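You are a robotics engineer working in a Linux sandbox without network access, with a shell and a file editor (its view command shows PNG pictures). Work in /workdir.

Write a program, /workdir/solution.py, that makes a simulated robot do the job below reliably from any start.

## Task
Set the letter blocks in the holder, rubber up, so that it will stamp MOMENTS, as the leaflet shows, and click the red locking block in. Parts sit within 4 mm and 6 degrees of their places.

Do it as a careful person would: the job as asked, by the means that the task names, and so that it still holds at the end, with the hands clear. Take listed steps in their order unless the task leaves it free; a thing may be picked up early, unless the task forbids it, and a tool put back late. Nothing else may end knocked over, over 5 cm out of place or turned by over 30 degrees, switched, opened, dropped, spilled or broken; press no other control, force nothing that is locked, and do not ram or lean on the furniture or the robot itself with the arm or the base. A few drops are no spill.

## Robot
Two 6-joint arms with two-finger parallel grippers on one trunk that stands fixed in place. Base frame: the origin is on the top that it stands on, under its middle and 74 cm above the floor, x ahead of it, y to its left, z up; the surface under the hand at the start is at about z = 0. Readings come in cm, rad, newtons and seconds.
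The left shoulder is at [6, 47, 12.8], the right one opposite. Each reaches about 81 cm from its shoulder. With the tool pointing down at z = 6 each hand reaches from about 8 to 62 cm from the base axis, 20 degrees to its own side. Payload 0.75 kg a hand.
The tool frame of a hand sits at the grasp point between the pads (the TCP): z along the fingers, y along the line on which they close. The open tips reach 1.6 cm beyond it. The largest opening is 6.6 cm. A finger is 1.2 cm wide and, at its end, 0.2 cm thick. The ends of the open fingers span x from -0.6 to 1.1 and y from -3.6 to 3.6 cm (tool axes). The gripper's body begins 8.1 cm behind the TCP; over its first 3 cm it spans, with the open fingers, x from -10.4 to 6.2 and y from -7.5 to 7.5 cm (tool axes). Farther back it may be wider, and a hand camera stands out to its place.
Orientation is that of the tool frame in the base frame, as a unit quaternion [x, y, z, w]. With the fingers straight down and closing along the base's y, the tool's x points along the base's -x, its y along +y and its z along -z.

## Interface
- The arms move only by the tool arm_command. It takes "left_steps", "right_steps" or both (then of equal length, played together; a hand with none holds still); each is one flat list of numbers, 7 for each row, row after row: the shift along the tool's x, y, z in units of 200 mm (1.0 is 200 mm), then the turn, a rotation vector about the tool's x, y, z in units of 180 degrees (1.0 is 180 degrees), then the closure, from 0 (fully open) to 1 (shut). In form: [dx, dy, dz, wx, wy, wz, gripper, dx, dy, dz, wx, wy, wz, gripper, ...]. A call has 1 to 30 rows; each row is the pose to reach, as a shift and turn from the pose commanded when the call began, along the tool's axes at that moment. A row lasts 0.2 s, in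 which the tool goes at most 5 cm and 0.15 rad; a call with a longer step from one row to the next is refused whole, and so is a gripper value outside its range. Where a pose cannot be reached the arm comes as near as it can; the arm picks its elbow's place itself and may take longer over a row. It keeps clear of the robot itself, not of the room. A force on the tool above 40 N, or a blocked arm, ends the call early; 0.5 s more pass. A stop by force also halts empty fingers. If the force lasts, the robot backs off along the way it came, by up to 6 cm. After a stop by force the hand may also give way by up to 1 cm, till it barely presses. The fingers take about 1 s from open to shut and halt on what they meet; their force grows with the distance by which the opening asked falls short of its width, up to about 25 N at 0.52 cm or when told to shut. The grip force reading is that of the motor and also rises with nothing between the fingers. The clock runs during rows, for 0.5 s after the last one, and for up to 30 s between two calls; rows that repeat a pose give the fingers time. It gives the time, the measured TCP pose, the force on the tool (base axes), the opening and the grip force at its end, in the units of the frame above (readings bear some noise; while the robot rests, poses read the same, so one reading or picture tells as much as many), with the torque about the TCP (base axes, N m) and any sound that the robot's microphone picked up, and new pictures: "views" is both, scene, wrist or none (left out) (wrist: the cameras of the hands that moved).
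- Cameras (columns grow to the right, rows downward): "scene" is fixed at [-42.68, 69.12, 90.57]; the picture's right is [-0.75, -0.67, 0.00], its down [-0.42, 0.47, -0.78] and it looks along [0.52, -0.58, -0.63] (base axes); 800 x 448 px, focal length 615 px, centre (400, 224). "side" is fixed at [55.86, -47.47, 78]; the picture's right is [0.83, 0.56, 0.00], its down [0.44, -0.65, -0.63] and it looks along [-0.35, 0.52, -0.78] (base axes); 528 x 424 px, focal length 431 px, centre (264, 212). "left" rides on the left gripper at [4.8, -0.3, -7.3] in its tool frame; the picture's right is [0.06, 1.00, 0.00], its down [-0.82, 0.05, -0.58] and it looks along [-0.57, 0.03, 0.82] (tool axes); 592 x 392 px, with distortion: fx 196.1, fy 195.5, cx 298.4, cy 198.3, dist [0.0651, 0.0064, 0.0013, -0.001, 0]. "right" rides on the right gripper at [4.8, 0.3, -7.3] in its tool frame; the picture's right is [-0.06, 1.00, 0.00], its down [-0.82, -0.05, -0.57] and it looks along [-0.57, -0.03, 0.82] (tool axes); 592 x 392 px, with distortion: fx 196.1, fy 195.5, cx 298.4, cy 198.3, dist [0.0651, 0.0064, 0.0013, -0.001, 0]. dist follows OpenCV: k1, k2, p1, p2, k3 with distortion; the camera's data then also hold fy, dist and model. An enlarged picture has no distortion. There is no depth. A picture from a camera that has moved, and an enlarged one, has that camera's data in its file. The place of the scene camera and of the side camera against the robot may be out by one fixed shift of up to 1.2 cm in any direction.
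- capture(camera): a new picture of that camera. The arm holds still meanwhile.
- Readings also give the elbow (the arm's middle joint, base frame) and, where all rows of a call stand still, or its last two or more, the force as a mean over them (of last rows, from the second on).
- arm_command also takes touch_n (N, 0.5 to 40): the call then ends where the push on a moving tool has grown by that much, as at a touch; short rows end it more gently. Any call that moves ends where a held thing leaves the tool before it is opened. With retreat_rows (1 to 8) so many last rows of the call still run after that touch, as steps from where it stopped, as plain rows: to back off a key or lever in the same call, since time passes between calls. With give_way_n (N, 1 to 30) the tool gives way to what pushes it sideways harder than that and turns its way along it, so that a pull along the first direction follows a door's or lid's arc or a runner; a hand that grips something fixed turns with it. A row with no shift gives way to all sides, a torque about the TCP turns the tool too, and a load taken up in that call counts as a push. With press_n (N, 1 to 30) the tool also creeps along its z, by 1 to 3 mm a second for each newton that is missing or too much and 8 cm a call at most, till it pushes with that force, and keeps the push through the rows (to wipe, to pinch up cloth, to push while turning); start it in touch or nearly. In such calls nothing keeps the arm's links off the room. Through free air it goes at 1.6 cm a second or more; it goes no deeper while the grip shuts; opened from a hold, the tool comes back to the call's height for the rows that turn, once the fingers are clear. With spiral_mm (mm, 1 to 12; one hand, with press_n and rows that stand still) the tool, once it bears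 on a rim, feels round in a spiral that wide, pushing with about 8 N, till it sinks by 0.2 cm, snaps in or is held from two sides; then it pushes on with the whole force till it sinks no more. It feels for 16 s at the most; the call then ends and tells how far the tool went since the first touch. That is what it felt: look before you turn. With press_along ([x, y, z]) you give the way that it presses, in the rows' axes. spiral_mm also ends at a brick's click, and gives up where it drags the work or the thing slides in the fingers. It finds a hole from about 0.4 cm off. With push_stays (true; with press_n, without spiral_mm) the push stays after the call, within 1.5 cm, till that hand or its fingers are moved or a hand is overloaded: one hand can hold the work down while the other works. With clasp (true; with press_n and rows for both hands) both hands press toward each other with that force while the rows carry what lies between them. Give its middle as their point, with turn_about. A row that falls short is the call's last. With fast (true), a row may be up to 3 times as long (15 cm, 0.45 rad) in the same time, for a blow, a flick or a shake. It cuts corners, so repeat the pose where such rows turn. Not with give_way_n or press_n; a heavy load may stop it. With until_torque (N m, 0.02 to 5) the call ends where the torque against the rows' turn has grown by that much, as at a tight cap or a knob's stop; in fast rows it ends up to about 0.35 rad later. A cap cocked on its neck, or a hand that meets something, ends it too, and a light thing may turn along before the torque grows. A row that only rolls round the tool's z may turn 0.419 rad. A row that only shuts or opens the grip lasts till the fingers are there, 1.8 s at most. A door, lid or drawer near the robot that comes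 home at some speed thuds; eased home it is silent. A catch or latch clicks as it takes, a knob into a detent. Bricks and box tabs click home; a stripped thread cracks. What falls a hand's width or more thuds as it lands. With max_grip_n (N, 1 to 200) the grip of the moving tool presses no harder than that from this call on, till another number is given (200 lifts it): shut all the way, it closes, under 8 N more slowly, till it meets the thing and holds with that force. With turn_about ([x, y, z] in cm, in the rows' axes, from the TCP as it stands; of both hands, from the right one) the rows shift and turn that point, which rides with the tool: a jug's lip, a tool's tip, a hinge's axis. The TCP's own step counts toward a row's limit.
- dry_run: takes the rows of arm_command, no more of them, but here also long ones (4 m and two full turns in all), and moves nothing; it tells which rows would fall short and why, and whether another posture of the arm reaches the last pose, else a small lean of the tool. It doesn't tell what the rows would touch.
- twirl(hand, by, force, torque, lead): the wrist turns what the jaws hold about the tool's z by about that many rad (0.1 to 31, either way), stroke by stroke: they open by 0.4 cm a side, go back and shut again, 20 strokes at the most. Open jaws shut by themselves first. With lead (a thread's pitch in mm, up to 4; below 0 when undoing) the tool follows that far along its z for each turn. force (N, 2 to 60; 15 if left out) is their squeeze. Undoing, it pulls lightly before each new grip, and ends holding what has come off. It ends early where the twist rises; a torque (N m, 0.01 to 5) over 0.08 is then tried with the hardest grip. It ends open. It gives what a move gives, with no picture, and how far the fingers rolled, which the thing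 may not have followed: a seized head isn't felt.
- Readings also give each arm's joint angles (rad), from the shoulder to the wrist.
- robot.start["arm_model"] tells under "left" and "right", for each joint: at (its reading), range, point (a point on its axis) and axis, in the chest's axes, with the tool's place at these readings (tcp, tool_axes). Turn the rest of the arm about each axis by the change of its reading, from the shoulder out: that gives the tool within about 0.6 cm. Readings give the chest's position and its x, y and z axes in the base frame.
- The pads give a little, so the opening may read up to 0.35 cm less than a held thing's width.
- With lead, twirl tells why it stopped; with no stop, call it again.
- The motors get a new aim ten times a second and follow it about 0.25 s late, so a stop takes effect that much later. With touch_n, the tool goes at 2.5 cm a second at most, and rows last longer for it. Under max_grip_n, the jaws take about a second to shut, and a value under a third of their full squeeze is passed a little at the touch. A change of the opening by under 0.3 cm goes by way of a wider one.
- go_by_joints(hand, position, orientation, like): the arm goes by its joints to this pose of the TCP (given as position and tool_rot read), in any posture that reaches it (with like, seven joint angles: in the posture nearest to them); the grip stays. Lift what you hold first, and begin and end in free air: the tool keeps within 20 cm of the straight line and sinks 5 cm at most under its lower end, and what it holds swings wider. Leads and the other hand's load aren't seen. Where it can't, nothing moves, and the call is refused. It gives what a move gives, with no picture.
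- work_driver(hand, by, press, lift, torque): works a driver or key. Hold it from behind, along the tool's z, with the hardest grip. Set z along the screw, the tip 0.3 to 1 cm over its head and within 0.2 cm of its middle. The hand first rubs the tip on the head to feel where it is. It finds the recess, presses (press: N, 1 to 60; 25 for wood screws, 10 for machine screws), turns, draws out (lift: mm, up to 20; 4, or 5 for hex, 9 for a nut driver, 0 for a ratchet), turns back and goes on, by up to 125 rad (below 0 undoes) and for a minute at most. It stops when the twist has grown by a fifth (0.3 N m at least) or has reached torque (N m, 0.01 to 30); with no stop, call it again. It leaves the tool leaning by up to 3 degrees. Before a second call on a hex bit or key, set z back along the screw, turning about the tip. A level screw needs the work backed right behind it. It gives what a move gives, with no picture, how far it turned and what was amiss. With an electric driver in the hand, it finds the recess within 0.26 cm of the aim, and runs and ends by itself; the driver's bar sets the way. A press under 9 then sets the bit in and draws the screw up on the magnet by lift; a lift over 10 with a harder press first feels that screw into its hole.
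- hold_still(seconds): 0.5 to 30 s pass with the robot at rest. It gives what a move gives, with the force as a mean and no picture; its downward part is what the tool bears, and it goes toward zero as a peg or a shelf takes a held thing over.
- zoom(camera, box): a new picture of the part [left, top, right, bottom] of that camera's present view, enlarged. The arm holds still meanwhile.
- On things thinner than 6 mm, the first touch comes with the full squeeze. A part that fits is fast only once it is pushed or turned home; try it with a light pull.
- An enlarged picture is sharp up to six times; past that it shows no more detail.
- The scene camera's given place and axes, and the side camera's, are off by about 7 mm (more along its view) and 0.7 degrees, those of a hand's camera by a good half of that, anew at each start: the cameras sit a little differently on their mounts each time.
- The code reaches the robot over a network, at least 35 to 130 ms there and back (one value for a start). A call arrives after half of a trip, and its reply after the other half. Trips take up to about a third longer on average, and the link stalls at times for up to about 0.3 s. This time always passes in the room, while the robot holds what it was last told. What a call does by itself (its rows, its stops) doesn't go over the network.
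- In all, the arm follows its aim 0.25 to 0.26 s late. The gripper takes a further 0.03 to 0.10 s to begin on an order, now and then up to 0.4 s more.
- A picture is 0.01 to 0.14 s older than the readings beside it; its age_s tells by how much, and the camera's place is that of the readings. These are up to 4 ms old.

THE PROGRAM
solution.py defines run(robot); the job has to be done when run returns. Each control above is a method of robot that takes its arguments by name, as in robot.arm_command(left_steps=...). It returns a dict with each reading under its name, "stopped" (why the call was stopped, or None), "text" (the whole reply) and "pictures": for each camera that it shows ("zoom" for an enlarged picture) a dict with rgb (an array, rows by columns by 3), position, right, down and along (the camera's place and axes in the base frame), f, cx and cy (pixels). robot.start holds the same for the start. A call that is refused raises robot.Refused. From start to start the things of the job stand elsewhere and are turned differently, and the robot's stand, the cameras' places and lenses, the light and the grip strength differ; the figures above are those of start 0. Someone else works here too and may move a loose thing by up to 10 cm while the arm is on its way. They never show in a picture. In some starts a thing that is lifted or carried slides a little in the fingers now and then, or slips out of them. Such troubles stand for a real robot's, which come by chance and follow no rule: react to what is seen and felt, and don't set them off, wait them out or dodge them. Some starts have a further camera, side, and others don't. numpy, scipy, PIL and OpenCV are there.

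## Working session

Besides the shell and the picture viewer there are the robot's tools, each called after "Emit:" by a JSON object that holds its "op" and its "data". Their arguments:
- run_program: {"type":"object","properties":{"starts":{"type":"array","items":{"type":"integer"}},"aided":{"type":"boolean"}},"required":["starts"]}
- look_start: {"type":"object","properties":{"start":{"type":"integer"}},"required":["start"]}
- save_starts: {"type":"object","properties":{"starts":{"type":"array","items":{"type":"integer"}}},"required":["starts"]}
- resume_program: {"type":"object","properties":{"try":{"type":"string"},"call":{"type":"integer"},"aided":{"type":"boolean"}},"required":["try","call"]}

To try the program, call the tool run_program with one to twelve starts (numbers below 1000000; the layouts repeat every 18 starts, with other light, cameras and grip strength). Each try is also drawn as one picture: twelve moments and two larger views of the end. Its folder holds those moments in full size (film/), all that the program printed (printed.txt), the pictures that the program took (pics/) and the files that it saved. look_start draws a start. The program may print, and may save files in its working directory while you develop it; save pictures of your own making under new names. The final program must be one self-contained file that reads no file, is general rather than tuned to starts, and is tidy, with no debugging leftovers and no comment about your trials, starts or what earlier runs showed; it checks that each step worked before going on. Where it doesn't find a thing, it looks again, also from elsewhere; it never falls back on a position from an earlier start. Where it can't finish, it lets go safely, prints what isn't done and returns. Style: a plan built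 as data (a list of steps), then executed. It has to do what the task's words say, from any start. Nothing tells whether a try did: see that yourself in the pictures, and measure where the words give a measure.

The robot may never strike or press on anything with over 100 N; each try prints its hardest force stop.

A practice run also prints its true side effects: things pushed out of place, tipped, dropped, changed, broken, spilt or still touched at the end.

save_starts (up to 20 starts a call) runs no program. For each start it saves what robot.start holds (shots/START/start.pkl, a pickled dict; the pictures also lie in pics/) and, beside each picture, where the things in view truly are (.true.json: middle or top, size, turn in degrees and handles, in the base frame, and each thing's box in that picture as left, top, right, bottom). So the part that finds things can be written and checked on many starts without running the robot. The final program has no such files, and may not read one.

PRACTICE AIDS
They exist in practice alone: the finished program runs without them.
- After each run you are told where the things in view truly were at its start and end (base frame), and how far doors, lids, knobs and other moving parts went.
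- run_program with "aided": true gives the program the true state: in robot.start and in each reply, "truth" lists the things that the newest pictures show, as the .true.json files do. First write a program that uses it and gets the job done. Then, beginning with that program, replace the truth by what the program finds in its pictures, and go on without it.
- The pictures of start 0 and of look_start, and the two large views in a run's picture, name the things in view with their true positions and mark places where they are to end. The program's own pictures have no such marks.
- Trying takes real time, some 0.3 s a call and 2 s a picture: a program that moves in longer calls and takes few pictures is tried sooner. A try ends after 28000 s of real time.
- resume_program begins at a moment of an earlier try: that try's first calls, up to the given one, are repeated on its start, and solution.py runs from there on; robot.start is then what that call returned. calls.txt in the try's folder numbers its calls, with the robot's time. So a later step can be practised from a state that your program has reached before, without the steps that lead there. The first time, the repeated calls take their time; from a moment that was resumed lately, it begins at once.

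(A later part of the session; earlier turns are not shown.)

```bash
cd /workdir; ls -la dev; ls runs; wc -l dev/p*.py
```

```text
total 57596
drwxr-xr-x 2 agent agent     4096 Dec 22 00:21 .
drwxr-xr-x 8 agent agent     4096 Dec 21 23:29 ..
-rw-r--r-- 1 agent agent      410 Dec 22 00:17 common.py
-rw-r--r-- 1 agent agent     1213 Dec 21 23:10 e1.py
-rw-r--r-- 1 agent agent     2654 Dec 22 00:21 e10.py
-rw-r--r-- 1 agent agent     1515 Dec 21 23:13 e2.py
-rw-r--r-- 1 agent agent     2289 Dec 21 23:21 e3.py
-rw-r--r-- 1 agent agent     2853 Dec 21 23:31 e4.py
-rw-r--r-- 1 agent agent     1856 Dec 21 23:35 e5.py
-rw-r--r-- 1 agent agent     1640 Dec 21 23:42 e6.py
-rw-r--r-- 1 agent agent     1643 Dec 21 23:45 e7.py
-rw-r--r-- 1 agent agent     1929 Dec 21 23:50 e8.py
-rw-r--r-- 1 agent agent     1879 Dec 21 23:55 e9.py
-rw-r--r-- 1 agent agent       48 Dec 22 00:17 env.sh
-rw-r--r-- 1 agent agent 46229301 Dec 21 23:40 geom.pkl
-rw-r--r-- 1 agent agent 12558940 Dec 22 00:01 glyph.pkl
-rw-r--r-- 1 agent agent      110 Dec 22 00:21 mk.py
-rw-r--r-- 1 agent agent      361 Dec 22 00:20 p00_head.py
-rw-r--r-- 1 agent agent     2030 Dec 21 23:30 p10_geom.py
-rw-r--r-- 1 agent agent     3367 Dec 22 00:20 p20_kin.py
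-rw-r--r-- 1 agent agent     1870 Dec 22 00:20 p25_colour.py
-rw-r--r-- 1 agent agent     8513 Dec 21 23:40 p30_picture.py
-rw-r--r-- 1 agent agent     1729 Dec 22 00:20 p35_hand.py
-rw-r--r-- 1 agent agent     2089 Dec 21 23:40 p40_holder.py
-rw-r--r-- 1 agent agent     6641 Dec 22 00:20 p45_block.py
-rw-r--r-- 1 agent agent     8467 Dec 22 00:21 p50_arm.py
-rw-r--r-- 1 agent agent     3936 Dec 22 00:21 p55_calibration.py
-rw-r--r-- 1 agent agent      730 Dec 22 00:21 rec.py
-rw-r--r-- 1 agent agent      806 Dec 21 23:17 sheet.py
-rw-r--r-- 1 agent agent     1743 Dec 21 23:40 t_err.py
-rw-r--r-- 1 agent agent      676 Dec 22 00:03 t_f0.py
-rw-r--r-- 1 agent agent     2122 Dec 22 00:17 t_f1.py
-rw-r--r-- 1 agent agent     2804 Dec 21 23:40 t_geom.py
-rw-r--r-- 1 agent agent     1899 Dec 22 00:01 t_glyph.py
-rw-r--r-- 1 agent agent      875 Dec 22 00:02 t_glyph2.py
-rw-r--r-- 1 agent agent     1286 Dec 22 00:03 t_glyph3.py
-rw-r--r-- 1 agent agent      521 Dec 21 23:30 t_kin.py
-rw-r--r-- 1 agent agent      943 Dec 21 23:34 t_lag.py
-rw-r--r-- 1 agent agent      402 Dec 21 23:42 t_list.py
-rw-r--r-- 1 agent agent      713 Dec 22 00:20 t_stiff.py
-rw-r--r-- 1 agent agent     2397 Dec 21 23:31 xl.py
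-rw-r--r-- 1 agent agent     2396 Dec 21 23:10 xlib.py
002_start0
003_start0
004_start0
005_start0
006_start0
006_start10
006_start13
006_start3
007_start10
008_start9
009_start9
010_start9
011_start9
012_start9
013_start1
013_start13
013_start15
013_start4
   12 dev/p00_head.py
   70 dev/p10_geom.py
   68 dev/p20_kin.py
   43 dev/p25_colour.py
  157 dev/p30_picture.py
   37 dev/p35_hand.py
   46 dev/p40_holder.py
  106 dev/p45_block.py
  175 dev/p50_arm.py
   74 dev/p55_calibration.py
  788 total
```

```bash
cd /workdir/dev; cat p00_head.py p10_geom.py p20_kin.py p25_colour.py
```

```text
"""Set the letter blocks of the title stamp in their holder and click the red locking block in.

Lengths are in cm and angles in rad. A pose is a 4 x 4 matrix in the base frame unless named otherwise.
"""
import itertools
import math
from dataclasses import dataclass, field, replace

import cv2
import numpy as np
from scipy.spatial.transform import Rotation


# ---------------------------------------------------------------- poses

X, Y, Z = np.eye(3)
DEG = math.pi / 180


def turn(vector):
    """Rotation matrix of a rotation vector."""
    return cv2.Rodrigues(np.asarray(vector, float))[0]


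def turn_vector(rotation):
    return Rotation.from_matrix(rotation).as_rotvec()


def make_pose(rotation=np.eye(3), position=(0, 0, 0)):
    pose = np.eye(4)
    pose[:3, :3], pose[:3, 3] = rotation, position
    return pose


def invert(pose):
    return make_pose(pose[:3, :3].T, -pose[:3, :3].T @ pose[:3, 3])


def apply(pose, points):
    return np.asarray(points, float) @ pose[:3, :3].T + pose[:3, 3]


def shifted(pose, offset):
    return make_pose(pose[:3, :3], pose[:3, 3] + offset)


def nudged(pose, step):
    """The pose shifted by step[:3] and turned about its own origin by step[3:], both in base axes."""
    return make_pose(turn(step[3:]) @ pose[:3, :3], pose[:3, 3] + step[:3])


def difference(pose, origin):
    """The step by which nudged() takes origin to pose."""
    return np.r_[pose[:3, 3] - origin[:3, 3], turn_vector(pose[:3, :3] @ origin[:3, :3].T)]


def unit(vectors):
    return vectors / np.maximum(np.linalg.norm(vectors, axis=-1, keepdims=True), 1e-12)


def length(vector):
    return float(np.linalg.norm(vector))


def wrap(angle):
    return (angle + math.pi) % (2 * math.pi) - math.pi


def box_distance(points, pose, half):
    """Signed distance of points from a box."""
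    beyond = np.abs((points - pose[:3, 3]) @ pose[:3, :3]) - half
    return np.linalg.norm(np.maximum(beyond, 0), axis=-1) + np.minimum(beyond.max(axis=-1), 0)


def box_hides(eye, points, pose, half):
    """Which of the points the box hides from the eye."""
    start = (eye - pose[:3, 3]) @ pose[:3, :3]
    ray = (points - eye) @ pose[:3, :3] + 1e-9
    first, second = (-half - start) / ray, (half - start) / ray
    enter, leave = np.minimum(first, second).max(axis=-1), np.maximum(first, second).min(axis=-1)
    return (enter < leave) & (enter < 1) & (leave > 0)


# ---------------------------------------------------------------- arm geometry

class Linkage:
    """Kinematics of one arm: yaw, shoulder, elbow and a roll-pitch-roll wrist."""

    def __init__(self, model, chest):
        used = [0, 1, 3, 4, 5, 6]
        points = np.array(model["point"])
        self.limits = np.array(model["range"])[used]
        self.sign = np.sign(model["axis"][0][2])
        self.shoulder = points[1] + chest
        upper = points[3] - points[1]
        self.upper = length(upper)
        self.crank = math.acos(upper[2] / self.upper) * np.sign(upper[:2] @ self.heading(model["at"][0])[:2]) - model["at"][1]
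        self.fore = length(points[5] - points[3])
        self.hand = length(np.array(model["tcp"]) - points[5])

    def heading(self, yaw):
        return np.array([math.cos(yaw), self.sign * math.sin(yaw), 0])

    def chain(self, joints):
        """Elbow, wrist and tool pose at these joint angles."""
        yaw, lift, bend, roll, pitch, spin = joints
        ahead = self.heading(yaw)
        elbow = self.shoulder + self.upper * (math.sin(lift + self.crank) * ahead + math.cos(lift + self.crank) * Z)
        forearm = turn(self.sign * yaw * Z) @ turn((lift + bend) * Y)
        wrist = elbow + self.fore * forearm[:, 2]
        tool = forearm @ turn(self.sign * roll * Z) @ turn(pitch * Y) @ turn(self.sign * spin * Z)
        return elbow, wrist, make_pose(tool, wrist + self.hand * tool[:, 2])

    def forward(self, joints):
        return self.chain(joints)[2]

    def jacobian(self, joints):
        pose = self.forward(joints)
        return np.column_stack([difference(self.forward(joints + 1e-4 * step), pose) for step in np.eye(6)]) / 1e-4

    def refine(self, joints, pose):
        """The joint angles near these that give the pose."""
        slope = self.jacobian(joints)
        for _ in range(3):
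            joints = joints + np.linalg.lstsq(slope, difference(pose, self.forward(joints)), rcond=1e-5)[0]
        return joints

    def torques(self, joints, force):
        return self.jacobian(joints)[:3].T @ force

    def solve(self, pose, spare=0.0):
        """Elbow-up joint angles for a tool pose, or None; spare (0 to 1) asks for room around the pose."""
        reach = pose[:3, 3] - self.hand * pose[:3, 2] - self.shoulder
        span = length(reach)
        if not 15 < span < self.upper + self.fore - 0.4 - 1.2 * spare:
            return None
        yaw = self.sign * math.atan2(reach[1], reach[0])
        rise = math.acos((self.upper ** 2 + span ** 2 - self.fore ** 2) / (2 * self.upper * span))
        inner = math.acos((self.upper ** 2 + self.fore ** 2 - span ** 2) / (2 * self.upper * self.fore))
        lift = math.acos(reach[2] / span) - rise - self.crank
        bend = math.pi - inner + self.crank
        wrist = (turn(self.sign * yaw * Z) @ turn((lift + bend) * Y)).T @ pose[:3, :3]
        pitch = math.acos(np.clip(wrist[2, 2], -1, 1))
        roll = self.sign * math.atan2(wrist[1, 2], wrist[0, 2])
        spin = self.sign * math.atan2(wrist[2, 1], -wrist[2, 0])
        joints = np.array([yaw, lift, bend, roll, pitch, spin])
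        margin = 0.02 + 0.13 * spare
        inside = np.all(joints > self.limits[:, 0] + margin) and np.all(joints < self.limits[:, 1] - margin)
        return joints if inside and pitch > 0.25 + 0.15 * spare and abs(roll) < 1.9 else None


# ---------------------------------------------------------------- colours

# Tint of each lit surface under white light: log(red / green), log(blue / green).
TINTS = {"M": (0.42, 0.20), "O": (0.10, -0.64), "E": (-0.43, -0.40), "N": (-0.36, 0.31), "T": (0.35, -0.41),
         "A": (0.21, 0.43), "red": (1.05, -0.03), "holder": (0.32, -0.20), "board": (-0.24, 0.29)}


def tint(rgb):
    logs = np.log(rgb + 8)
    return logs[..., ::2] - logs[..., 1:2]


def likeness(name, rgb):
    """How much each colour looks like the named surface, from 0 to 1, whatever the shade."""
    shade = tint(rgb)
    if name not in TINTS:
        return np.exp(-np.sum(shade ** 2, axis=-1) / 0.16 ** 2) * np.clip((rgb.max(axis=-1) - 40) / 25, 0, 1)
    wanted = np.array(TINTS[name], np.float32)
    depth = shade @ wanted / (wanted @ wanted)
    aside = np.linalg.norm(shade - depth[..., None] * wanted, axis=-1)
    return np.exp(-(aside / (0.05 + 0.2 * length(wanted) * np.clip(depth, 0, 2))) ** 2) * np.clip((depth - 0.25) / 0.25, 0, 1)


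def edge_likeness(name, inner, outer):
    """How well the colours on the two sides of an edge suit what the model has on its inner side."""
    if name == "any":
        return np.ones(inner.shape[:-1])
    if name == "dark":
        return np.clip((outer.max(axis=-1) - inner.max(axis=-1)) / 8, 0, 1)
    return 0.15 + 0.85 * likeness(name, inner) * (1 - 0.4 * likeness(name, outer))



def rubber_likeness(rgb):
    return np.exp(-np.sum(tint(rgb) ** 2, axis=-1) / 0.3 ** 2)


def white_balance(pictures):
    """Gains that turn the table, the commonest bright surface, into a neutral light grey."""
    colours = np.vstack([rgb[:rgb.shape[0] // 2:4, ::4].reshape(-1, 3) for rgb in pictures]).astype(np.float32)
    bright = colours[colours.min(axis=1) >= np.percentile(colours.min(axis=1), 80)]
    return 170 / np.median(bright, axis=0)
```

```bash
cd /workdir/dev; cat p30_picture.py p35_hand.py p40_holder.py p45_block.py
```

```text
# ---------------------------------------------------------------- pictures and edge fitting

class Picture:
    """A picture with its lens and the pose of its camera."""

    def __init__(self, data, balance=(1, 1, 1)):
        self.rgb = data["rgb"].astype(np.float32) * np.float32(balance)
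        self.height, self.width = self.rgb.shape[:2]
        axes = np.column_stack([data["right"], data["down"], data["along"]])
        self.pose = self.given = make_pose(Rotation.from_matrix(axes).as_matrix(), data["position"])
        self.focal = np.array([data["f"], data.get("fy", data["f"])])
        self.centre = np.array([data["cx"], data["cy"]]) - 0.5
        self.lens = np.array(data["dist"], float) if data.get("dist") is not None else np.zeros(5)
        self.screens = []

    @property
    def eye(self):
        return self.pose[:3, 3]

    def project(self, points):
        local = (points - self.eye) @ self.pose[:3, :3]
        plane = np.clip(local[..., :2] / np.maximum(local[..., 2:], 1e-3), -4, 4)
        if self.lens.any():
            k1, k2, p1, p2, _ = self.lens
            x, y = plane[..., 0], plane[..., 1]
            r2 = x * x + y * y
            gain = 1 + k1 * r2 + k2 * r2 * r2
            plane = np.stack([x * gain + 2 * p1 * x * y + p2 * (r2 + 2 * x * x),
                              y * gain + p1 * (r2 + 2 * y * y) + 2 * p2 * x * y], axis=-1)
        return plane * self.focal + self.centre

    def sees(self, points, border=3):
        """Which points lie in the frame and behind none of the screens (fingers, blocks)."""
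        pixels = self.project(points)
        seen = ((points - self.eye) @ self.pose[:3, 2] > 1) & (pixels > border).all(axis=-1)
        seen &= (pixels[..., 0] < self.width - 1 - border) & (pixels[..., 1] < self.height - 1 - border)
        for screen in self.screens:
            seen &= ~screen(self.eye, points)
        return seen

    def sample(self, pixels, image=None):
        flat = np.float32(pixels).reshape(-1, 2)
        padded = np.resize(flat, (-(-max(len(flat), 1) // 512), 512, 2))
        values = cv2.remap(self.rgb if image is None else image, padded, None, cv2.INTER_LINEAR,
                           borderMode=cv2.BORDER_REPLICATE)
        return values.reshape(-1, 3)[:len(flat)].reshape(pixels.shape[:-1] + (3,))

    def scale(self, point):
        """Pixels to the cm at a point."""
        return self.focal[0] / max((point - self.eye) @ self.pose[:3, 2], 1.0)


@dataclass
class Edges:
    """Points on the edges of a model, with each edge's direction, its outer side and what lies on its inner side."""
    points: np.ndarray
    along: np.ndarray
    outward: np.ndarray
    inside: np.ndarray

    @staticmethod
    def line(start, end, outward, inside, spacing):
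        start, end = np.asarray(start, float), np.asarray(end, float)
        count = max(2, round(length(end - start) / spacing))
        points = start + np.outer((np.arange(count) + 0.5) / count, end - start)
        return Edges(points, np.tile(unit(end - start), (count, 1)), np.tile(np.asarray(outward, float), (count, 1)),
                     np.full(count, inside, dtype=object))

    @staticmethod
    def join(parts):
        return Edges(*(np.concatenate([getattr(part, name) for part in parts])
                       for name in ("points", "along", "outward", "inside")))

    def where(self, keep):
        return Edges(self.points[keep], self.along[keep], self.outward[keep], self.inside[keep])


@dataclass
class Fit:
    pose: np.ndarray
    support: float = 0.0
    count: int = 0
    information: np.ndarray = field(default_factory=lambda: np.zeros((6, 6)))


def edge_candidates(picture, pixels, normals, inside, reach):
    """The best few edges across each point: their offsets in pixels, and how well each suits the model."""
    step = max(0.7, reach / 28)
    offsets = np.arange(-math.ceil(reach / step) - 4, math.ceil(reach / step) + 5) * step
    line = pixels[:, None] + offsets[:, None] * normals[:, None]
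    beside = normals[:, None, ::-1] * (-1.3, 1.3)
    colours = (picture.sample(line - beside) + picture.sample(line) + picture.sample(line + beside)) / 3
    smooth = (colours[:, :-2] + 2 * colours[:, 1:-1] + colours[:, 2:]) / 4
    change = (smooth[:, 2:] - smooth[:, :-2]) / (smooth.mean(axis=(1, 2))[:, None, None] + 30)
    strength = np.linalg.norm(change, axis=2) + np.linalg.norm(change - change.mean(axis=2, keepdims=True), axis=2)
    left, middle, right = strength[:, :-2], strength[:, 1:-1], strength[:, 2:]
    weight = np.where((middle >= left) & (middle > right), middle ** 2 / (middle ** 2 + 0.09 ** 2), 0)
    for name in set(inside):
        rows = inside == name
        weight[rows] *= edge_likeness(name, smooth[rows, :-4], smooth[rows, 4:])
    place = offsets[3:-3] + step * 0.5 * (left - right) / np.minimum(left - 2 * middle + right, -1e-6)
    best = np.argsort(-weight, axis=1)[:, :4]
    return np.take_along_axis(place, best, 1), np.take_along_axis(weight, best, 1)


def edge_slopes(picture, model, pose):
    """A model's visible edge points: pixels, outward normals, what is inside, and how the pose moves them."""
    edges = model(apply(invert(pose), picture.eye), picture.scale(pose[:3, 3]))
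    edges = edges.where(picture.sees(apply(pose, edges.points)))
    hops = np.linalg.norm(np.diff(picture.project(apply(pose, edges.points)), axis=0), axis=1)
    edges = edges.where(np.flatnonzero(np.diff(np.r_[-3, 0, np.cumsum(hops)] // 2.5)[:len(edges.points)]))
    points = apply(pose, edges.points)
    pixels = picture.project(points)
    lens = np.stack([picture.project(points + 0.01 * axis) - pixels for axis in np.eye(3)], axis=2) / 0.01
    normals = unit(np.einsum("nij,nj->ni", lens, edges.along @ pose[:3, :3].T))[:, ::-1] * (-1, 1)
    slope = np.einsum("ni,nij->nj", normals, lens)
    facing = np.where(np.sum(slope * (edges.outward @ pose[:3, :3].T), axis=1) < 0, -1, 1)[:, None]
    slope = slope * facing
    return pixels, normals * facing, edges.inside, np.hstack([slope, np.cross(points - pose[:3, 3], slope)])


def fit_edges(picture, model, pose, spread):
    """Fit a model's pose to a picture. spread is the first guess's standard deviation (6 values) or covariance."""
    covariance = np.diag(np.square(spread)) if np.ndim(spread) == 1 else spread
    root, prior = np.linalg.cholesky(covariance), np.linalg.inv(covariance)
    guess, information = pose, None
    for stage in ("search", "scan", "polish"):
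        pixels, normals, inside, jacobian = edge_slopes(picture, model, pose)
        if len(pixels) < 12:
            return Fit(guess)
        doubt = math.sqrt(np.mean(np.sum((jacobian @ root) ** 2, axis=1)))
        offsets, weights = edge_candidates(picture, pixels, normals, inside, 5 if stage == "polish" else min(2.5 * doubt + 4, 90))
        drawn, share = difference(pose, guess), min(1.0, 30 / len(pixels))
        if stage == "search":
            width = max(0.3 * doubt, 1.5)
            trials = np.random.default_rng(0).normal(size=(1500 if doubt > 3 else 50, 6)) @ root.T
        else:
            width = 1.5
            weakest = root @ np.linalg.eigh(root.T @ information @ root)[1]
            ways = np.vstack([weakest[:, :2].T, pose[:3, :3].T @ np.eye(3, 6) * np.sqrt(np.diag(covariance)[:3].max())])
            trials = np.linspace(-3, 3, 121 if stage == "scan" else 0)[:, None, None] * ways
        trials = np.vstack([np.zeros(6), trials.reshape(-1, 6)])
        some = slice(None, None, len(pixels) // 150 + 1 if stage == "search" else 1)
        gaps = (np.float32(offsets[some]) - np.float32(trials @ jacobian[some].T)[:, :, None]) / np.float32(width)
        merit = (np.float32(weights[some]) / (1 + gaps ** 2)).max(axis=2).mean(axis=1)
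        step = trials[np.argmax(merit - 0.002 * np.einsum("ni,ij,nj->n", trials + drawn, prior, trials + drawn))]
        for width in np.geomspace(width, 0.7, 14):
            gaps = offsets - (jacobian @ step)[:, None]
            pull = weights * np.exp(-0.5 * (gaps / (1.5 * width)) ** 2)
            pull *= share / width ** 2 / (pull.sum(axis=1, keepdims=True) + 0.15)
            information = (jacobian.T * pull.sum(axis=1)) @ jacobian
            step = step + np.linalg.solve(information + prior, jacobian.T @ (pull * gaps).sum(axis=1) - prior @ (drawn + step))
        pose = nudged(pose, step)
    gaps = offsets - (jacobian @ step)[:, None]
    return Fit(pose, float((weights * np.exp(-0.5 * (gaps / 1.2) ** 2)).max(axis=1).mean()), len(pixels), information)


# ---------------------------------------------------------------- the hand's shape

OPEN_GAP, TIP = 6.6, 1.6

# One finger in the tool's frame, with y counted from its pad: the outline that the hand's camera sees.
FINGER_OUTLINE = np.array([[-0.5, 0, TIP], [0.5, 0, TIP], [0.5, 0.15, TIP], [1.65, 2.1, -3.5], [2.9, 2.2, -4.9],
                           [2.9, 9, -4.9], [-3.6, 9, -7], [-3.6, 0.5, -7], [-2.75, 0.55, -5]])


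def both_fingers(points, gap):
    return [(points + gap / 2 * Y) * (1, side, 1) for side in (-1, 1)]


def finger_edges(gap):
    lines = []
    for outline, inward in zip(both_fingers(FINGER_OUTLINE, gap), (Y, -Y)):
        far, near, outer, knuckle, root = outline[[0, 1, 2, 3, -1]]
        lines += [Edges.line(far + 0.1 * X, near - 0.1 * X, inward, "dark", 0.05),
                  Edges.line(outer, outer + 0.3 * (knuckle - outer), X, "dark", 0.1),
                  Edges.line(far, far + 0.2 * (root - far), inward, "dark", 0.15)]
    return lambda eye, scale: Edges.join(lines)


def finger_screen(picture, tool, gap):
    """A test for what the fingers hide in a picture from the hand's own camera."""
    mask = np.zeros((picture.height, picture.width), np.uint8)
    for outline in both_fingers(FINGER_OUTLINE, gap):
        shape = [np.int32(picture.project(apply(tool, outline)))]
        cv2.fillPoly(mask, shape, 1)
        cv2.polylines(mask, shape, True, 1, round(picture.focal[0] / 25))

    def hides(eye, points):
        pixels = np.clip(picture.project(points), 0, (picture.width - 1, picture.height - 1)).astype(int)
        beside = np.abs((points - tool[:3, 3]) @ tool[:3, 1]) > gap / 2 + 0.25
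        return beside & (mask[pixels[..., 1], pixels[..., 0]] > 0)
    return hides

# ---------------------------------------------------------------- the holder and its board

# The holder's frame lies on the table under its middle: x runs to the end of the first letter, y to the leaflet.
HOLDER = np.array([11.4, 2.75])
CHANNEL = np.array([10.2, 1.55])
RIM, FLOOR, BOARD_TOP = 2.9, 1.8, 0.6
BOARD_MIDDLE, BOARD = np.array([0.0, 4.5]), np.array([32.0, 13.5])


def rectangle_sides(middle, half, trim):
    """For each side of a level rectangle: its two ends, less trim, and its outward normal."""
    for axis, sign in itertools.product((0, 1), (-1, 1)):
        normal, along = sign * np.eye(3)[axis], np.eye(3)[1 - axis] * (half[1 - axis] - trim[1 - axis])
        centre = np.r_[middle, 0] + normal * half[axis]
        yield centre - along, centre + along, normal


def holder_edges(eye, scale):
    lines = []
    for start, end, normal in rectangle_sides((0, 0), HOLDER, (0.3, 0.3)):
        spacing = 0.15 if normal[0] else 0.3
        facing = (eye - start) @ normal
        if facing > 0.8:
            lines.append(Edges.line(start + RIM * Z, end + RIM * Z, Z, "dark", spacing))
        elif facing < 0:
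            lines.append(Edges.line(start + RIM * Z, end + RIM * Z, normal, "holder", spacing))
    for start, end, normal in rectangle_sides((0, 0), CHANNEL, (0.2, 0.2)):
        spacing = 0.15 if normal[0] else 0.3
        if (start - eye) @ normal > 0.6:
            lines.append(Edges.line(start + RIM * Z, end + RIM * Z, normal, "dark", spacing))
            if normal[0]:
                lines.append(Edges.line(start + FLOOR * Z, end + FLOOR * Z, -normal, "dark", spacing))
        else:
            lines.append(Edges.line(start + RIM * Z, end + RIM * Z, -normal, "any", spacing))
    return Edges.join(lines)


def board_edges(eye, scale):
    return Edges.join([Edges.line(start + BOARD_TOP * Z, end + BOARD_TOP * Z, normal, "board", 0.6)
                       for start, end, normal in rectangle_sides(BOARD_MIDDLE, BOARD, (0.5, 0.5))])


def bench_edges(eye, scale):
    return Edges.join([holder_edges(eye, scale), board_edges(eye, scale)])


# ---------------------------------------------------------------- the blocks

# A block's frame lies in the middle of its body: x along the row, y to the letter's head, z to the marked face.
WIDTHS = {"M": 3.1, "O": 2.7, "E": 2.2, "N": 2.5, "T": 2.4, "S": 2.0, "A": 2.8, "R": 2.4, "red": 2.0}
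RUBBER, ROUNDING = 0.25, 0.1

# Outlines of the rubber letters as x, y, x, y, ... in 0.1 mm, with the rubber on their left.
OUTLINES = {
    "M": [[-125, -115, -80, -115, -78, 45, -19, -115, 19, -115, 78, 45, 80, -115, 125, -115, 125, 115, 52, 115, 0, -42,
           -52, 115, -125, 115]],
    "O": [[-25, 114, -62, 98, -88, 67, -104, 22, -104, -22, -88, -67, -62, -98, -25, -114, 25, -114, 62, -98, 88, -67,
           104, -22, 104, 22, 88, 67, 62, 98, 25, 114],
          [-14, 76, 14, 76, 40, 61, 55, 35, 60, 0, 55, -35, 40, -61, 14, -76, -14, -76, -40, -61, -55, -35, -60, 0,
           -55, 35, -40, 61]],
    "E": [[-74, 115, -74, 78, 38, 78, 38, 20, -66, 20, -66, -16, 38, -16, 38, -78, -80, -78, -80, -115, 80, -115, 80, 115]],
    "N": [[-95, 115, -95, -115, -41, -115, 54, 52, 54, -115, 95, -115, 95, 115, 41, 115, -54, -52, -54, 115]],
    "T": [[-88, 115, -88, 78, -22, 78, -22, -115, 22, -115, 22, 78, 88, 78, 88, 115]],
    "S": [[-18, 115, -42, 105, -59, 82, -64, 57, -34, 54, -25, 71, -10, 79, 12, 79, 28, 68, 31, 45, 14, 30, -46, 8,
           -62, -8, -70, -34, -68, -69, -50, -98, -20, -114, 23, -114, 56, -92, 69, -52, 38, -48, 26, -71, 12, -78,
           -18, -78, -32, -66, -36, -48, -28, -33, 48, 3, 62, 28, 65, 60, 55, 89, 38, 107, 17, 115]],
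    "A": [[-28, 115, -109, -115, -62, -115, -43, -59, 43, -59, 62, -115, 109, -115, 28, 115], [0, 68, 31, -21, -31, -21]],
    "R": [[-18, 115, -52, 106, -75, 80, -83, 46, -75, 14, -60, -6, -41, -19, -91, -115, -46, -115, -2, -28, 47, -28,
           47, -115, 91, -115, 91, 115], [-15, 78, 47, 78, 47, 10, 0, 10, -30, 26, -39, 50, -32, 68]],
    "red": [],
}
CORNERS = np.array(list(itertools.product((-1, 1), repeat=3)), float)


class Kind:
    """The shape of one sort of block."""

    def __init__(self, name):
        self.name = name
        self.half = np.array([WIDTHS[name] / 2, 1.5, 1.25 if name == "red" else 1.3])
        self.outlines = [np.c_[np.reshape(outline, (-1, 2)) / 100, np.full(len(outline) // 2, self.half[2])]
                         for outline in OUTLINES[name]]
        strokes = [Edges.line(start, end, np.cross(unit(end - start), Z), "dark", 0.09)
                   for outline in self.outlines for start, end in zip(outline, np.roll(outline, -1, axis=0))]
        self.letter = Edges.join(strokes) if strokes else None

    def edges(self, eye, scale):
        lines, core = [], self.half - ROUNDING
        for axis, first, second in itertools.product(range(3), (-1, 1), (-1, 1)):
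            along, one, other = np.eye(3)[axis], first * np.eye(3)[axis - 1], second * np.eye(3)[axis - 2]
            middle = (one + other) * core
            facing = sorted((unit(eye - middle) @ one, unit(eye - middle) @ other))
            if facing[0] > 0.2:
                normal, inside = unit(one + other), "any"
            elif facing[0] < 0 < facing[1]:
                normal, inside = unit(np.cross(along, eye - middle)), self.name
                normal = normal * np.sign(normal @ (one + other))
            else:
                continue
            middle, reach = middle + ROUNDING * normal, along * (core[axis] - 0.1)
            lines.append(Edges.line(middle - reach, middle + reach, normal, inside, 0.09))
        if self.letter and unit(eye - self.half * Z)[2] > 0.25:
            rise = RUBBER * (np.sum((eye - self.letter.points) * self.letter.outward, axis=1) < 0)
            lines.append(replace(self.letter, points=self.letter.points + np.outer(rise, Z)))
        return Edges.join(lines)


KINDS = {name: Kind(name) for name in WIDTHS}


class Patch:
    """The part of a picture round a place, as seen straight on, for trying out poses of a block."""
    HALF_STENCIL = 3.0

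    def __init__(self, picture, place, kind, slack, fineness=7):
        self.eye, self.place, self.kind, self.fineness = picture.eye, place, kind, fineness
        ahead = unit(place - self.eye)
        right = unit(np.cross(picture.pose[:3, 1], ahead))
        self.axes = np.column_stack([right, np.cross(ahead, right), ahead])
        self.slack, self.middle = round(slack * fineness), round(self.HALF_STENCIL * fineness)
        steps = np.arange(-self.middle - self.slack, self.middle + self.slack + 1) / fineness
        points = place + steps[None, :, None] * self.axes[:, 0] + steps[:, None, None] * self.axes[:, 1]
        rgb, self.seen = picture.sample(picture.project(points)), np.float32(picture.sees(points))
        body = likeness(kind.name, rgb)
        light = np.percentile(rgb.max(axis=2)[body >= 0.6 * body.max()], 80)
        dark = np.clip((0.7 * light - rgb.max(axis=2)) / (0.25 * light), 0, 1) * rubber_likeness(rgb)
        self.body = np.float32(2 * body * (1 - dark) - 1) * self.seen
        self.dark = np.float32(2 * dark - 1) * self.seen

    def stencil(self, points, hull):
        image = np.zeros((2 * self.middle + 1,) * 2, np.uint8)
        shapes = []
        for shape in points:
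            local = (shape - self.eye) @ self.axes
            pixels = local[:, :2] / local[:, 2:] * length(self.place - self.eye) * self.fineness
            shapes.append(np.int32(np.round((3 * (pixels + self.middle) + 1) * 8)))
        image = cv2.resize(image, None, fx=3, fy=3)
        cv2.fillPoly(image, [cv2.convexHull(shapes[0])] if hull else shapes, 255, cv2.LINE_8, 3)
        return cv2.resize(image, None, fx=1 / 3, fy=1 / 3, interpolation=cv2.INTER_AREA).astype(np.float32) / 255

    def match(self, rotation):
        """The best place for the block turned so: the area it explains (cm2), the share of its own, and its pose."""
        pose = make_pose(rotation, self.place)
        body = self.stencil([apply(pose, CORNERS * (self.kind.half - 0.06))], True)
        merit, area = cv2.matchTemplate(self.body, body, cv2.TM_CCORR), body.sum()
        if self.kind.outlines and unit(self.eye - self.place) @ rotation[:, 2] > 0.2:
            letter = self.stencil([apply(pose, outline + 0.6 * RUBBER * Z) for outline in self.kind.outlines], False)
            merit += cv2.matchTemplate(self.dark - self.body, letter, cv2.TM_CCORR)
        _, best, _, corner = cv2.minMaxLoc(merit)
        ray = self.place - self.eye + self.axes[:, :2] @ (np.array(corner) - self.slack) / self.fineness
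        return best / self.fineness ** 2, best / area, make_pose(rotation, self.eye + ray * (self.place - self.eye)[2] / ray[2])
```

```bash
cd /workdir/dev; cat p50_arm.py p55_calibration.py
```

```text
# ---------------------------------------------------------------- moving an arm

STIFFNESS = np.array([20000, 39000, 33000, 8000, 7000, 5000])  # N cm / rad


class Setback(Exception):
    """A step did not work out; it may be tried again."""


class Slack:
    """Learns how far each soft joint rests from its command: a sag, less a friction band against its motion."""

    def __init__(self):
        self.state = np.column_stack([np.zeros(6), [0.003, 0.011, 0.008, 0.002, 0.004, 0.003]])
        self.state[1, 0] = 0.01
        self.doubt = np.array([np.diag([sag, band]) ** 2 for sag, band in
                               zip((0.003, 0.012, 0.006, 0.003, 0.003, 0.003), 0.3 * self.state[:, 1])])

    def command(self, joints, way):
        return joints - self.state[:, 0] + way * self.state[:, 1]

    def learn(self, lag, way, travel):
        self.doubt[:, 0, 0] += (0.0004 + 0.006 * min(travel, 0.5)) ** 2
        self.doubt[:, 1, 1] += 0.0002 ** 2
        for joint in np.flatnonzero(way):
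            slope = np.array([1, -way[joint]])
            spread = self.doubt[joint] @ slope
            gain = spread / (slope @ spread + 0.0015 ** 2)
            self.state[joint] += gain * (lag[joint] - slope @ self.state[joint])
            self.doubt[joint] -= np.outer(gain, spread)
        self.state[:, 1] = np.clip(self.state[:, 1], 0, 0.02)


class Arm:
    """One arm with its hand and camera. Its poses are true ones: the readings corrected by the calibration."""

    def __init__(self, robot, name):
        self.robot, self.name, self.side = robot, name, 1 if name == "left" else -1
        self.linkage = Linkage(robot.start["arm_model"][name], np.array(robot.start["chest position"]))
        self.errors = np.zeros(12)
        self.slack, self.balance, self.closure, self.heard = Slack(), np.ones(3), 0.0, ""
        self.take_readings(robot.start)
        self.lens = Picture(robot.start["pictures"][name])
        self.given_mount = invert(self.read_pose) @ self.lens.given
        self.command, self.synced = self.read_pose, False

    def take_readings(self, reply):
        self.read_pose = make_pose(Rotation.from_quat(reply[self.name + "_tool_rot"]).as_matrix(), reply[self.name + "_position"])
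        self.joints = self.linkage.refine(np.delete(reply[self.name + "_joint angles"], 2), self.read_pose)
        self.gap, self.force = reply[self.name + "_finger_gap"], np.array(reply[self.name + "_wrist_force"])
        self.heard += str(reply.get("heard", ""))

    @property
    def true_joints(self):
        return self.joints + self.errors[:6]

    @property
    def pose(self):
        return self.linkage.forward(self.true_joints)

    @property
    def mount(self):
        return nudged(self.given_mount, self.errors[6:])

    def camera(self, joints, errors):
        return self.linkage.forward(joints + errors[:6]) @ nudged(self.given_mount, errors[6:])

    def line(self, start, pose, step):
        """True joint angles along a straight line from the joint angles start to a pose, or None."""
        end = self.linkage.solve(pose)
        if end is None:
            return None
        first = self.linkage.forward(start)
        turned = max(np.abs(end - start)[3:].max(), length(difference(pose, first)[3:]))
        count = math.ceil(max(length(pose[:3, 3] - first[:3, 3]) / step, turned / min(0.11, 0.06 * step), 1e-6))
        path = []
        for share in np.arange(1, count + 1) / count:
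            rotation = self.linkage.forward(start + share * (end - start))[:3, :3]
            path.append(self.linkage.solve(make_pose(rotation, first[:3, 3] + share * (pose[:3, 3] - first[:3, 3]))))
            if path[-1] is None:
                return None
        return path

    def rows(self, commands):
        rows = []
        for pose in commands:
            step = invert(self.command) @ pose
            rows += [*step[:3, 3] / 20, *turn_vector(step[:3, :3]) / math.pi, self.closure]
        return {self.name + "_steps": [float(value) for value in rows]}

    def send(self, poses):
        """Run these commanded poses, with rows put in between where a step is too long."""
        commands, last = [], self.command
        for pose in poses:
            step = difference(pose, last)
            count = math.ceil(max(length(step[:3]) / 4.8, length(step[3:]) / 0.145, 1e-6))
            commands += [nudged(last, step * (index + 1) / count) for index in range(count)]
            last = pose
        for first in range(0, len(commands), 30):
            reply = self.robot.arm_command(**self.rows(commands[first:first + 30]))
            self.take_readings(reply)
            self.command = commands[first:first + 30][-1]
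            if reply["stopped"] or "out of reach" in reply["text"]:
                self.command, self.synced = self.read_pose, False
                raise Setback(f"the {self.name} arm was stopped: {reply['stopped'] or 'out of reach'}")

    def sync(self):
        """Make the commanded pose known; only in free air."""
        pose = self.linkage.forward(self.slack.command(self.joints, 0))
        self.take_readings(self.robot.go_by_joints(
            hand=self.name, position=pose[:3, 3].tolist(), orientation=Rotation.from_matrix(pose[:3, :3]).as_quat().tolist(),
            like=np.insert(self.joints, 2, 0).tolist()))
        self.command, self.synced = pose, True

    def follow(self, path, touching=False, push=(0, 0, 0)):
        """Go along true joint angles, making up for sag and friction; push is a force to end with."""
        path = np.array(path) - self.errors[:6]
        start, anchor, way, commands = self.joints, self.joints, np.zeros(6), []
        extra = self.linkage.torques(path[-1], push) / STIFFNESS
        for index, joints in enumerate(path):
            moved = np.abs(joints - anchor) > 0.0006
            way, anchor = np.where(moved, np.sign(joints - anchor), way), np.where(moved, joints, anchor)
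            commands.append(self.slack.command(joints, way) + extra * (index + 1) / len(path))
        eased = self.slack.command(path[-1], 0) + extra
        self.send([self.linkage.forward(joints) for joints in commands + commands[-1:] * 3 + [eased]])
        if not touching and self.synced:
            self.slack.learn(self.joints - commands[-1], way, np.abs(path[-1] - start)[:3].max())

    def move(self, *poses, step=3.5, **how):
        path = [self.true_joints]
        for pose in poses:
            leg = self.line(path[-1], pose, step)
            if leg is None:
                raise Setback(f"the {self.name} arm can't reach a pose")
            path += leg
        self.follow(path[1:], **how)

    def settle(self, pose, within):
        """Close in on a nearby pose."""
        for _ in range(5):
            error = difference(pose, self.pose)
            if length(error[:2]) < within and abs(error[2]) < 2 * within and length(error[3:]) < within / 8:
                return
            self.move(pose, step=1.0)

    def grip(self, gap):
        rows = 3 + round(abs(gap - self.gap))
        self.closure = 1 - gap / OPEN_GAP
        self.send([self.command] * rows)

    def look(self, place=None, field=None):
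        """A picture from the hand's camera; given a place, an enlarged one that shows field cm either side of it."""
        if place is None:
            data = self.robot.capture(camera=self.name)["pictures"][self.name]
        else:
            lens = self.lens
            lens.pose = self.pose @ self.mount
            size = np.array([lens.width, lens.height])
            half = size / lens.height * np.clip(field * lens.scale(place), lens.height / 12, lens.height / 2)
            middle = np.clip(lens.project(place), half, size - half)
            box = [int(round(value)) for value in (*(middle - half), *(middle + half))]
            data = self.robot.zoom(camera=self.name, box=box)["pictures"]["zoom"]
        picture = Picture(data, self.balance)
        picture.arm, picture.gap = self, self.gap
        picture.joints = self.linkage.refine(self.joints, picture.given @ invert(self.given_mount))
        self.joints = picture.joints
        self.locate(picture)
        return picture

    def locate(self, picture):
        """Give a picture its camera's pose by the present calibration."""
        picture.pose = self.camera(picture.joints, self.errors)
        picture.tool = picture.pose @ invert(self.mount)
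        picture.screens = [finger_screen(picture, picture.tool, picture.gap)]

# ---------------------------------------------------------------- calibration

class Calibration:
    """A Kalman filter for the holder's place and, for each arm, its joints' offsets and its camera's seat."""
    HOLDER_DOUBT = [3.0, 3.0, 0.1]
    ARM_DOUBT = [0.02, 0.02, 0.02, 0.045, 0.045, 0.045, 0.4, 0.4, 0.4, 0.005, 0.005, 0.005]

    def __init__(self, arms):
        self.state = np.zeros(3 + 12 * len(arms))
        self.parts = {arm: slice(3 + 12 * index, 15 + 12 * index) for index, arm in enumerate(arms)}
        for arm, part in self.parts.items():
            arm.errors = self.state[part]
        self.loosen()

    def loosen(self):
        self.doubt = np.diag(np.square(self.HOLDER_DOUBT + self.ARM_DOUBT * len(self.parts)))

    def allow_for_push(self):
        self.doubt[:3, :3] += np.diag([0.1, 0.1, 0.004]) ** 2

    def holder(self, state=None):
        x, y, yaw = (self.state if state is None else state)[:3]
        return make_pose(turn(yaw * Z), (x, y, 0))

    def observe(self, picture, model, thing, least):
        """Fit a model that stands at thing(state), learn from it, and give the fit as the updated picture has it."""
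        arm, part = picture.arm, self.parts[picture.arm]
        expected, slope = thing(self.state), np.zeros((6, len(self.state)))
        for index in np.r_[0:3, part]:
            state = self.state + 1e-4 * (np.arange(len(self.state)) == index)
            seen = picture.pose @ invert(arm.camera(picture.joints, state[part])) @ thing(state)
            slope[:, index] = difference(seen, expected) / 1e-4
        lever = np.eye(6)
        lever[:3, 3:] = np.cross(np.eye(3), expected[:3, 3] - picture.eye).T
        spread = slope @ self.doubt @ slope.T + lever @ np.diag(np.repeat([0.07, 0.0025], 3) ** 2) @ lever.T
        fit = fit_edges(picture, model, expected, spread)
        if fit.support >= least:
            gain = self.doubt @ slope.T @ np.linalg.inv(spread)
            self.state += gain @ difference(fit.pose, expected)
            self.doubt += gain @ (np.linalg.inv(np.linalg.inv(spread) + fit.information) - spread) @ gain.T
            before, screens = picture.pose, picture.screens
            arm.locate(picture)
            fit.pose, picture.screens = picture.pose @ invert(before) @ fit.pose, picture.screens + screens[1:]
        return fit

    def observe_holder(self, picture, model=bench_edges):
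        return self.observe(picture, model, self.holder, 0.35)

    def observe_fingers(self, picture):
        arm = picture.arm
        picture.screens = []
        fit = self.observe(picture, finger_edges(picture.gap),
                           lambda state: arm.linkage.forward(picture.joints + state[self.parts[arm]][:6]), 0.5)
        arm.locate(picture)
        return fit


def find_holder(picture):
    """A first guess at the holder in a picture: the area it explains (cm2) and its x, y and heading."""
    xs, ys = np.arange(-8, 62, 0.5), np.arange(-52, 52, 0.5)
    points = np.stack(np.meshgrid(xs, ys, [2.4], indexing="ij"), axis=-1)[:, :, 0]
    rgb, seen = picture.sample(picture.project(points)), picture.sees(points)
    seen &= unit(picture.eye - points)[..., 2] > 0.5
    wood, board = (np.float32((2 * likeness(name, rgb) - 1) * seen) for name in ("holder", "board"))
    best = (-np.inf, None)
    for yaw in np.arange(-180, 0, 6) * DEG:
        local = np.stack(np.meshgrid(*[np.arange(-16, 16.1, 0.5)] * 2, [0], indexing="ij"), axis=-1)[:, :, 0] @ turn(yaw * Z)
        beyond = (np.abs(local[..., :2]) - HOLDER).max(axis=-1)
        merit = sum(cv2.filter2D(image, -1, np.float32(stencil), borderType=cv2.BORDER_CONSTANT)
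                    for image, stencil in ((wood, beyond < 0), (board, 0.5 * ((beyond > 1) & (beyond < 3)))))
        row, column = np.unravel_index(merit.argmax(), merit.shape)
        best = max(best, (merit.max() / 4, (xs[row], ys[column], yaw)), key=lambda guess: guess[0])
    return best
```

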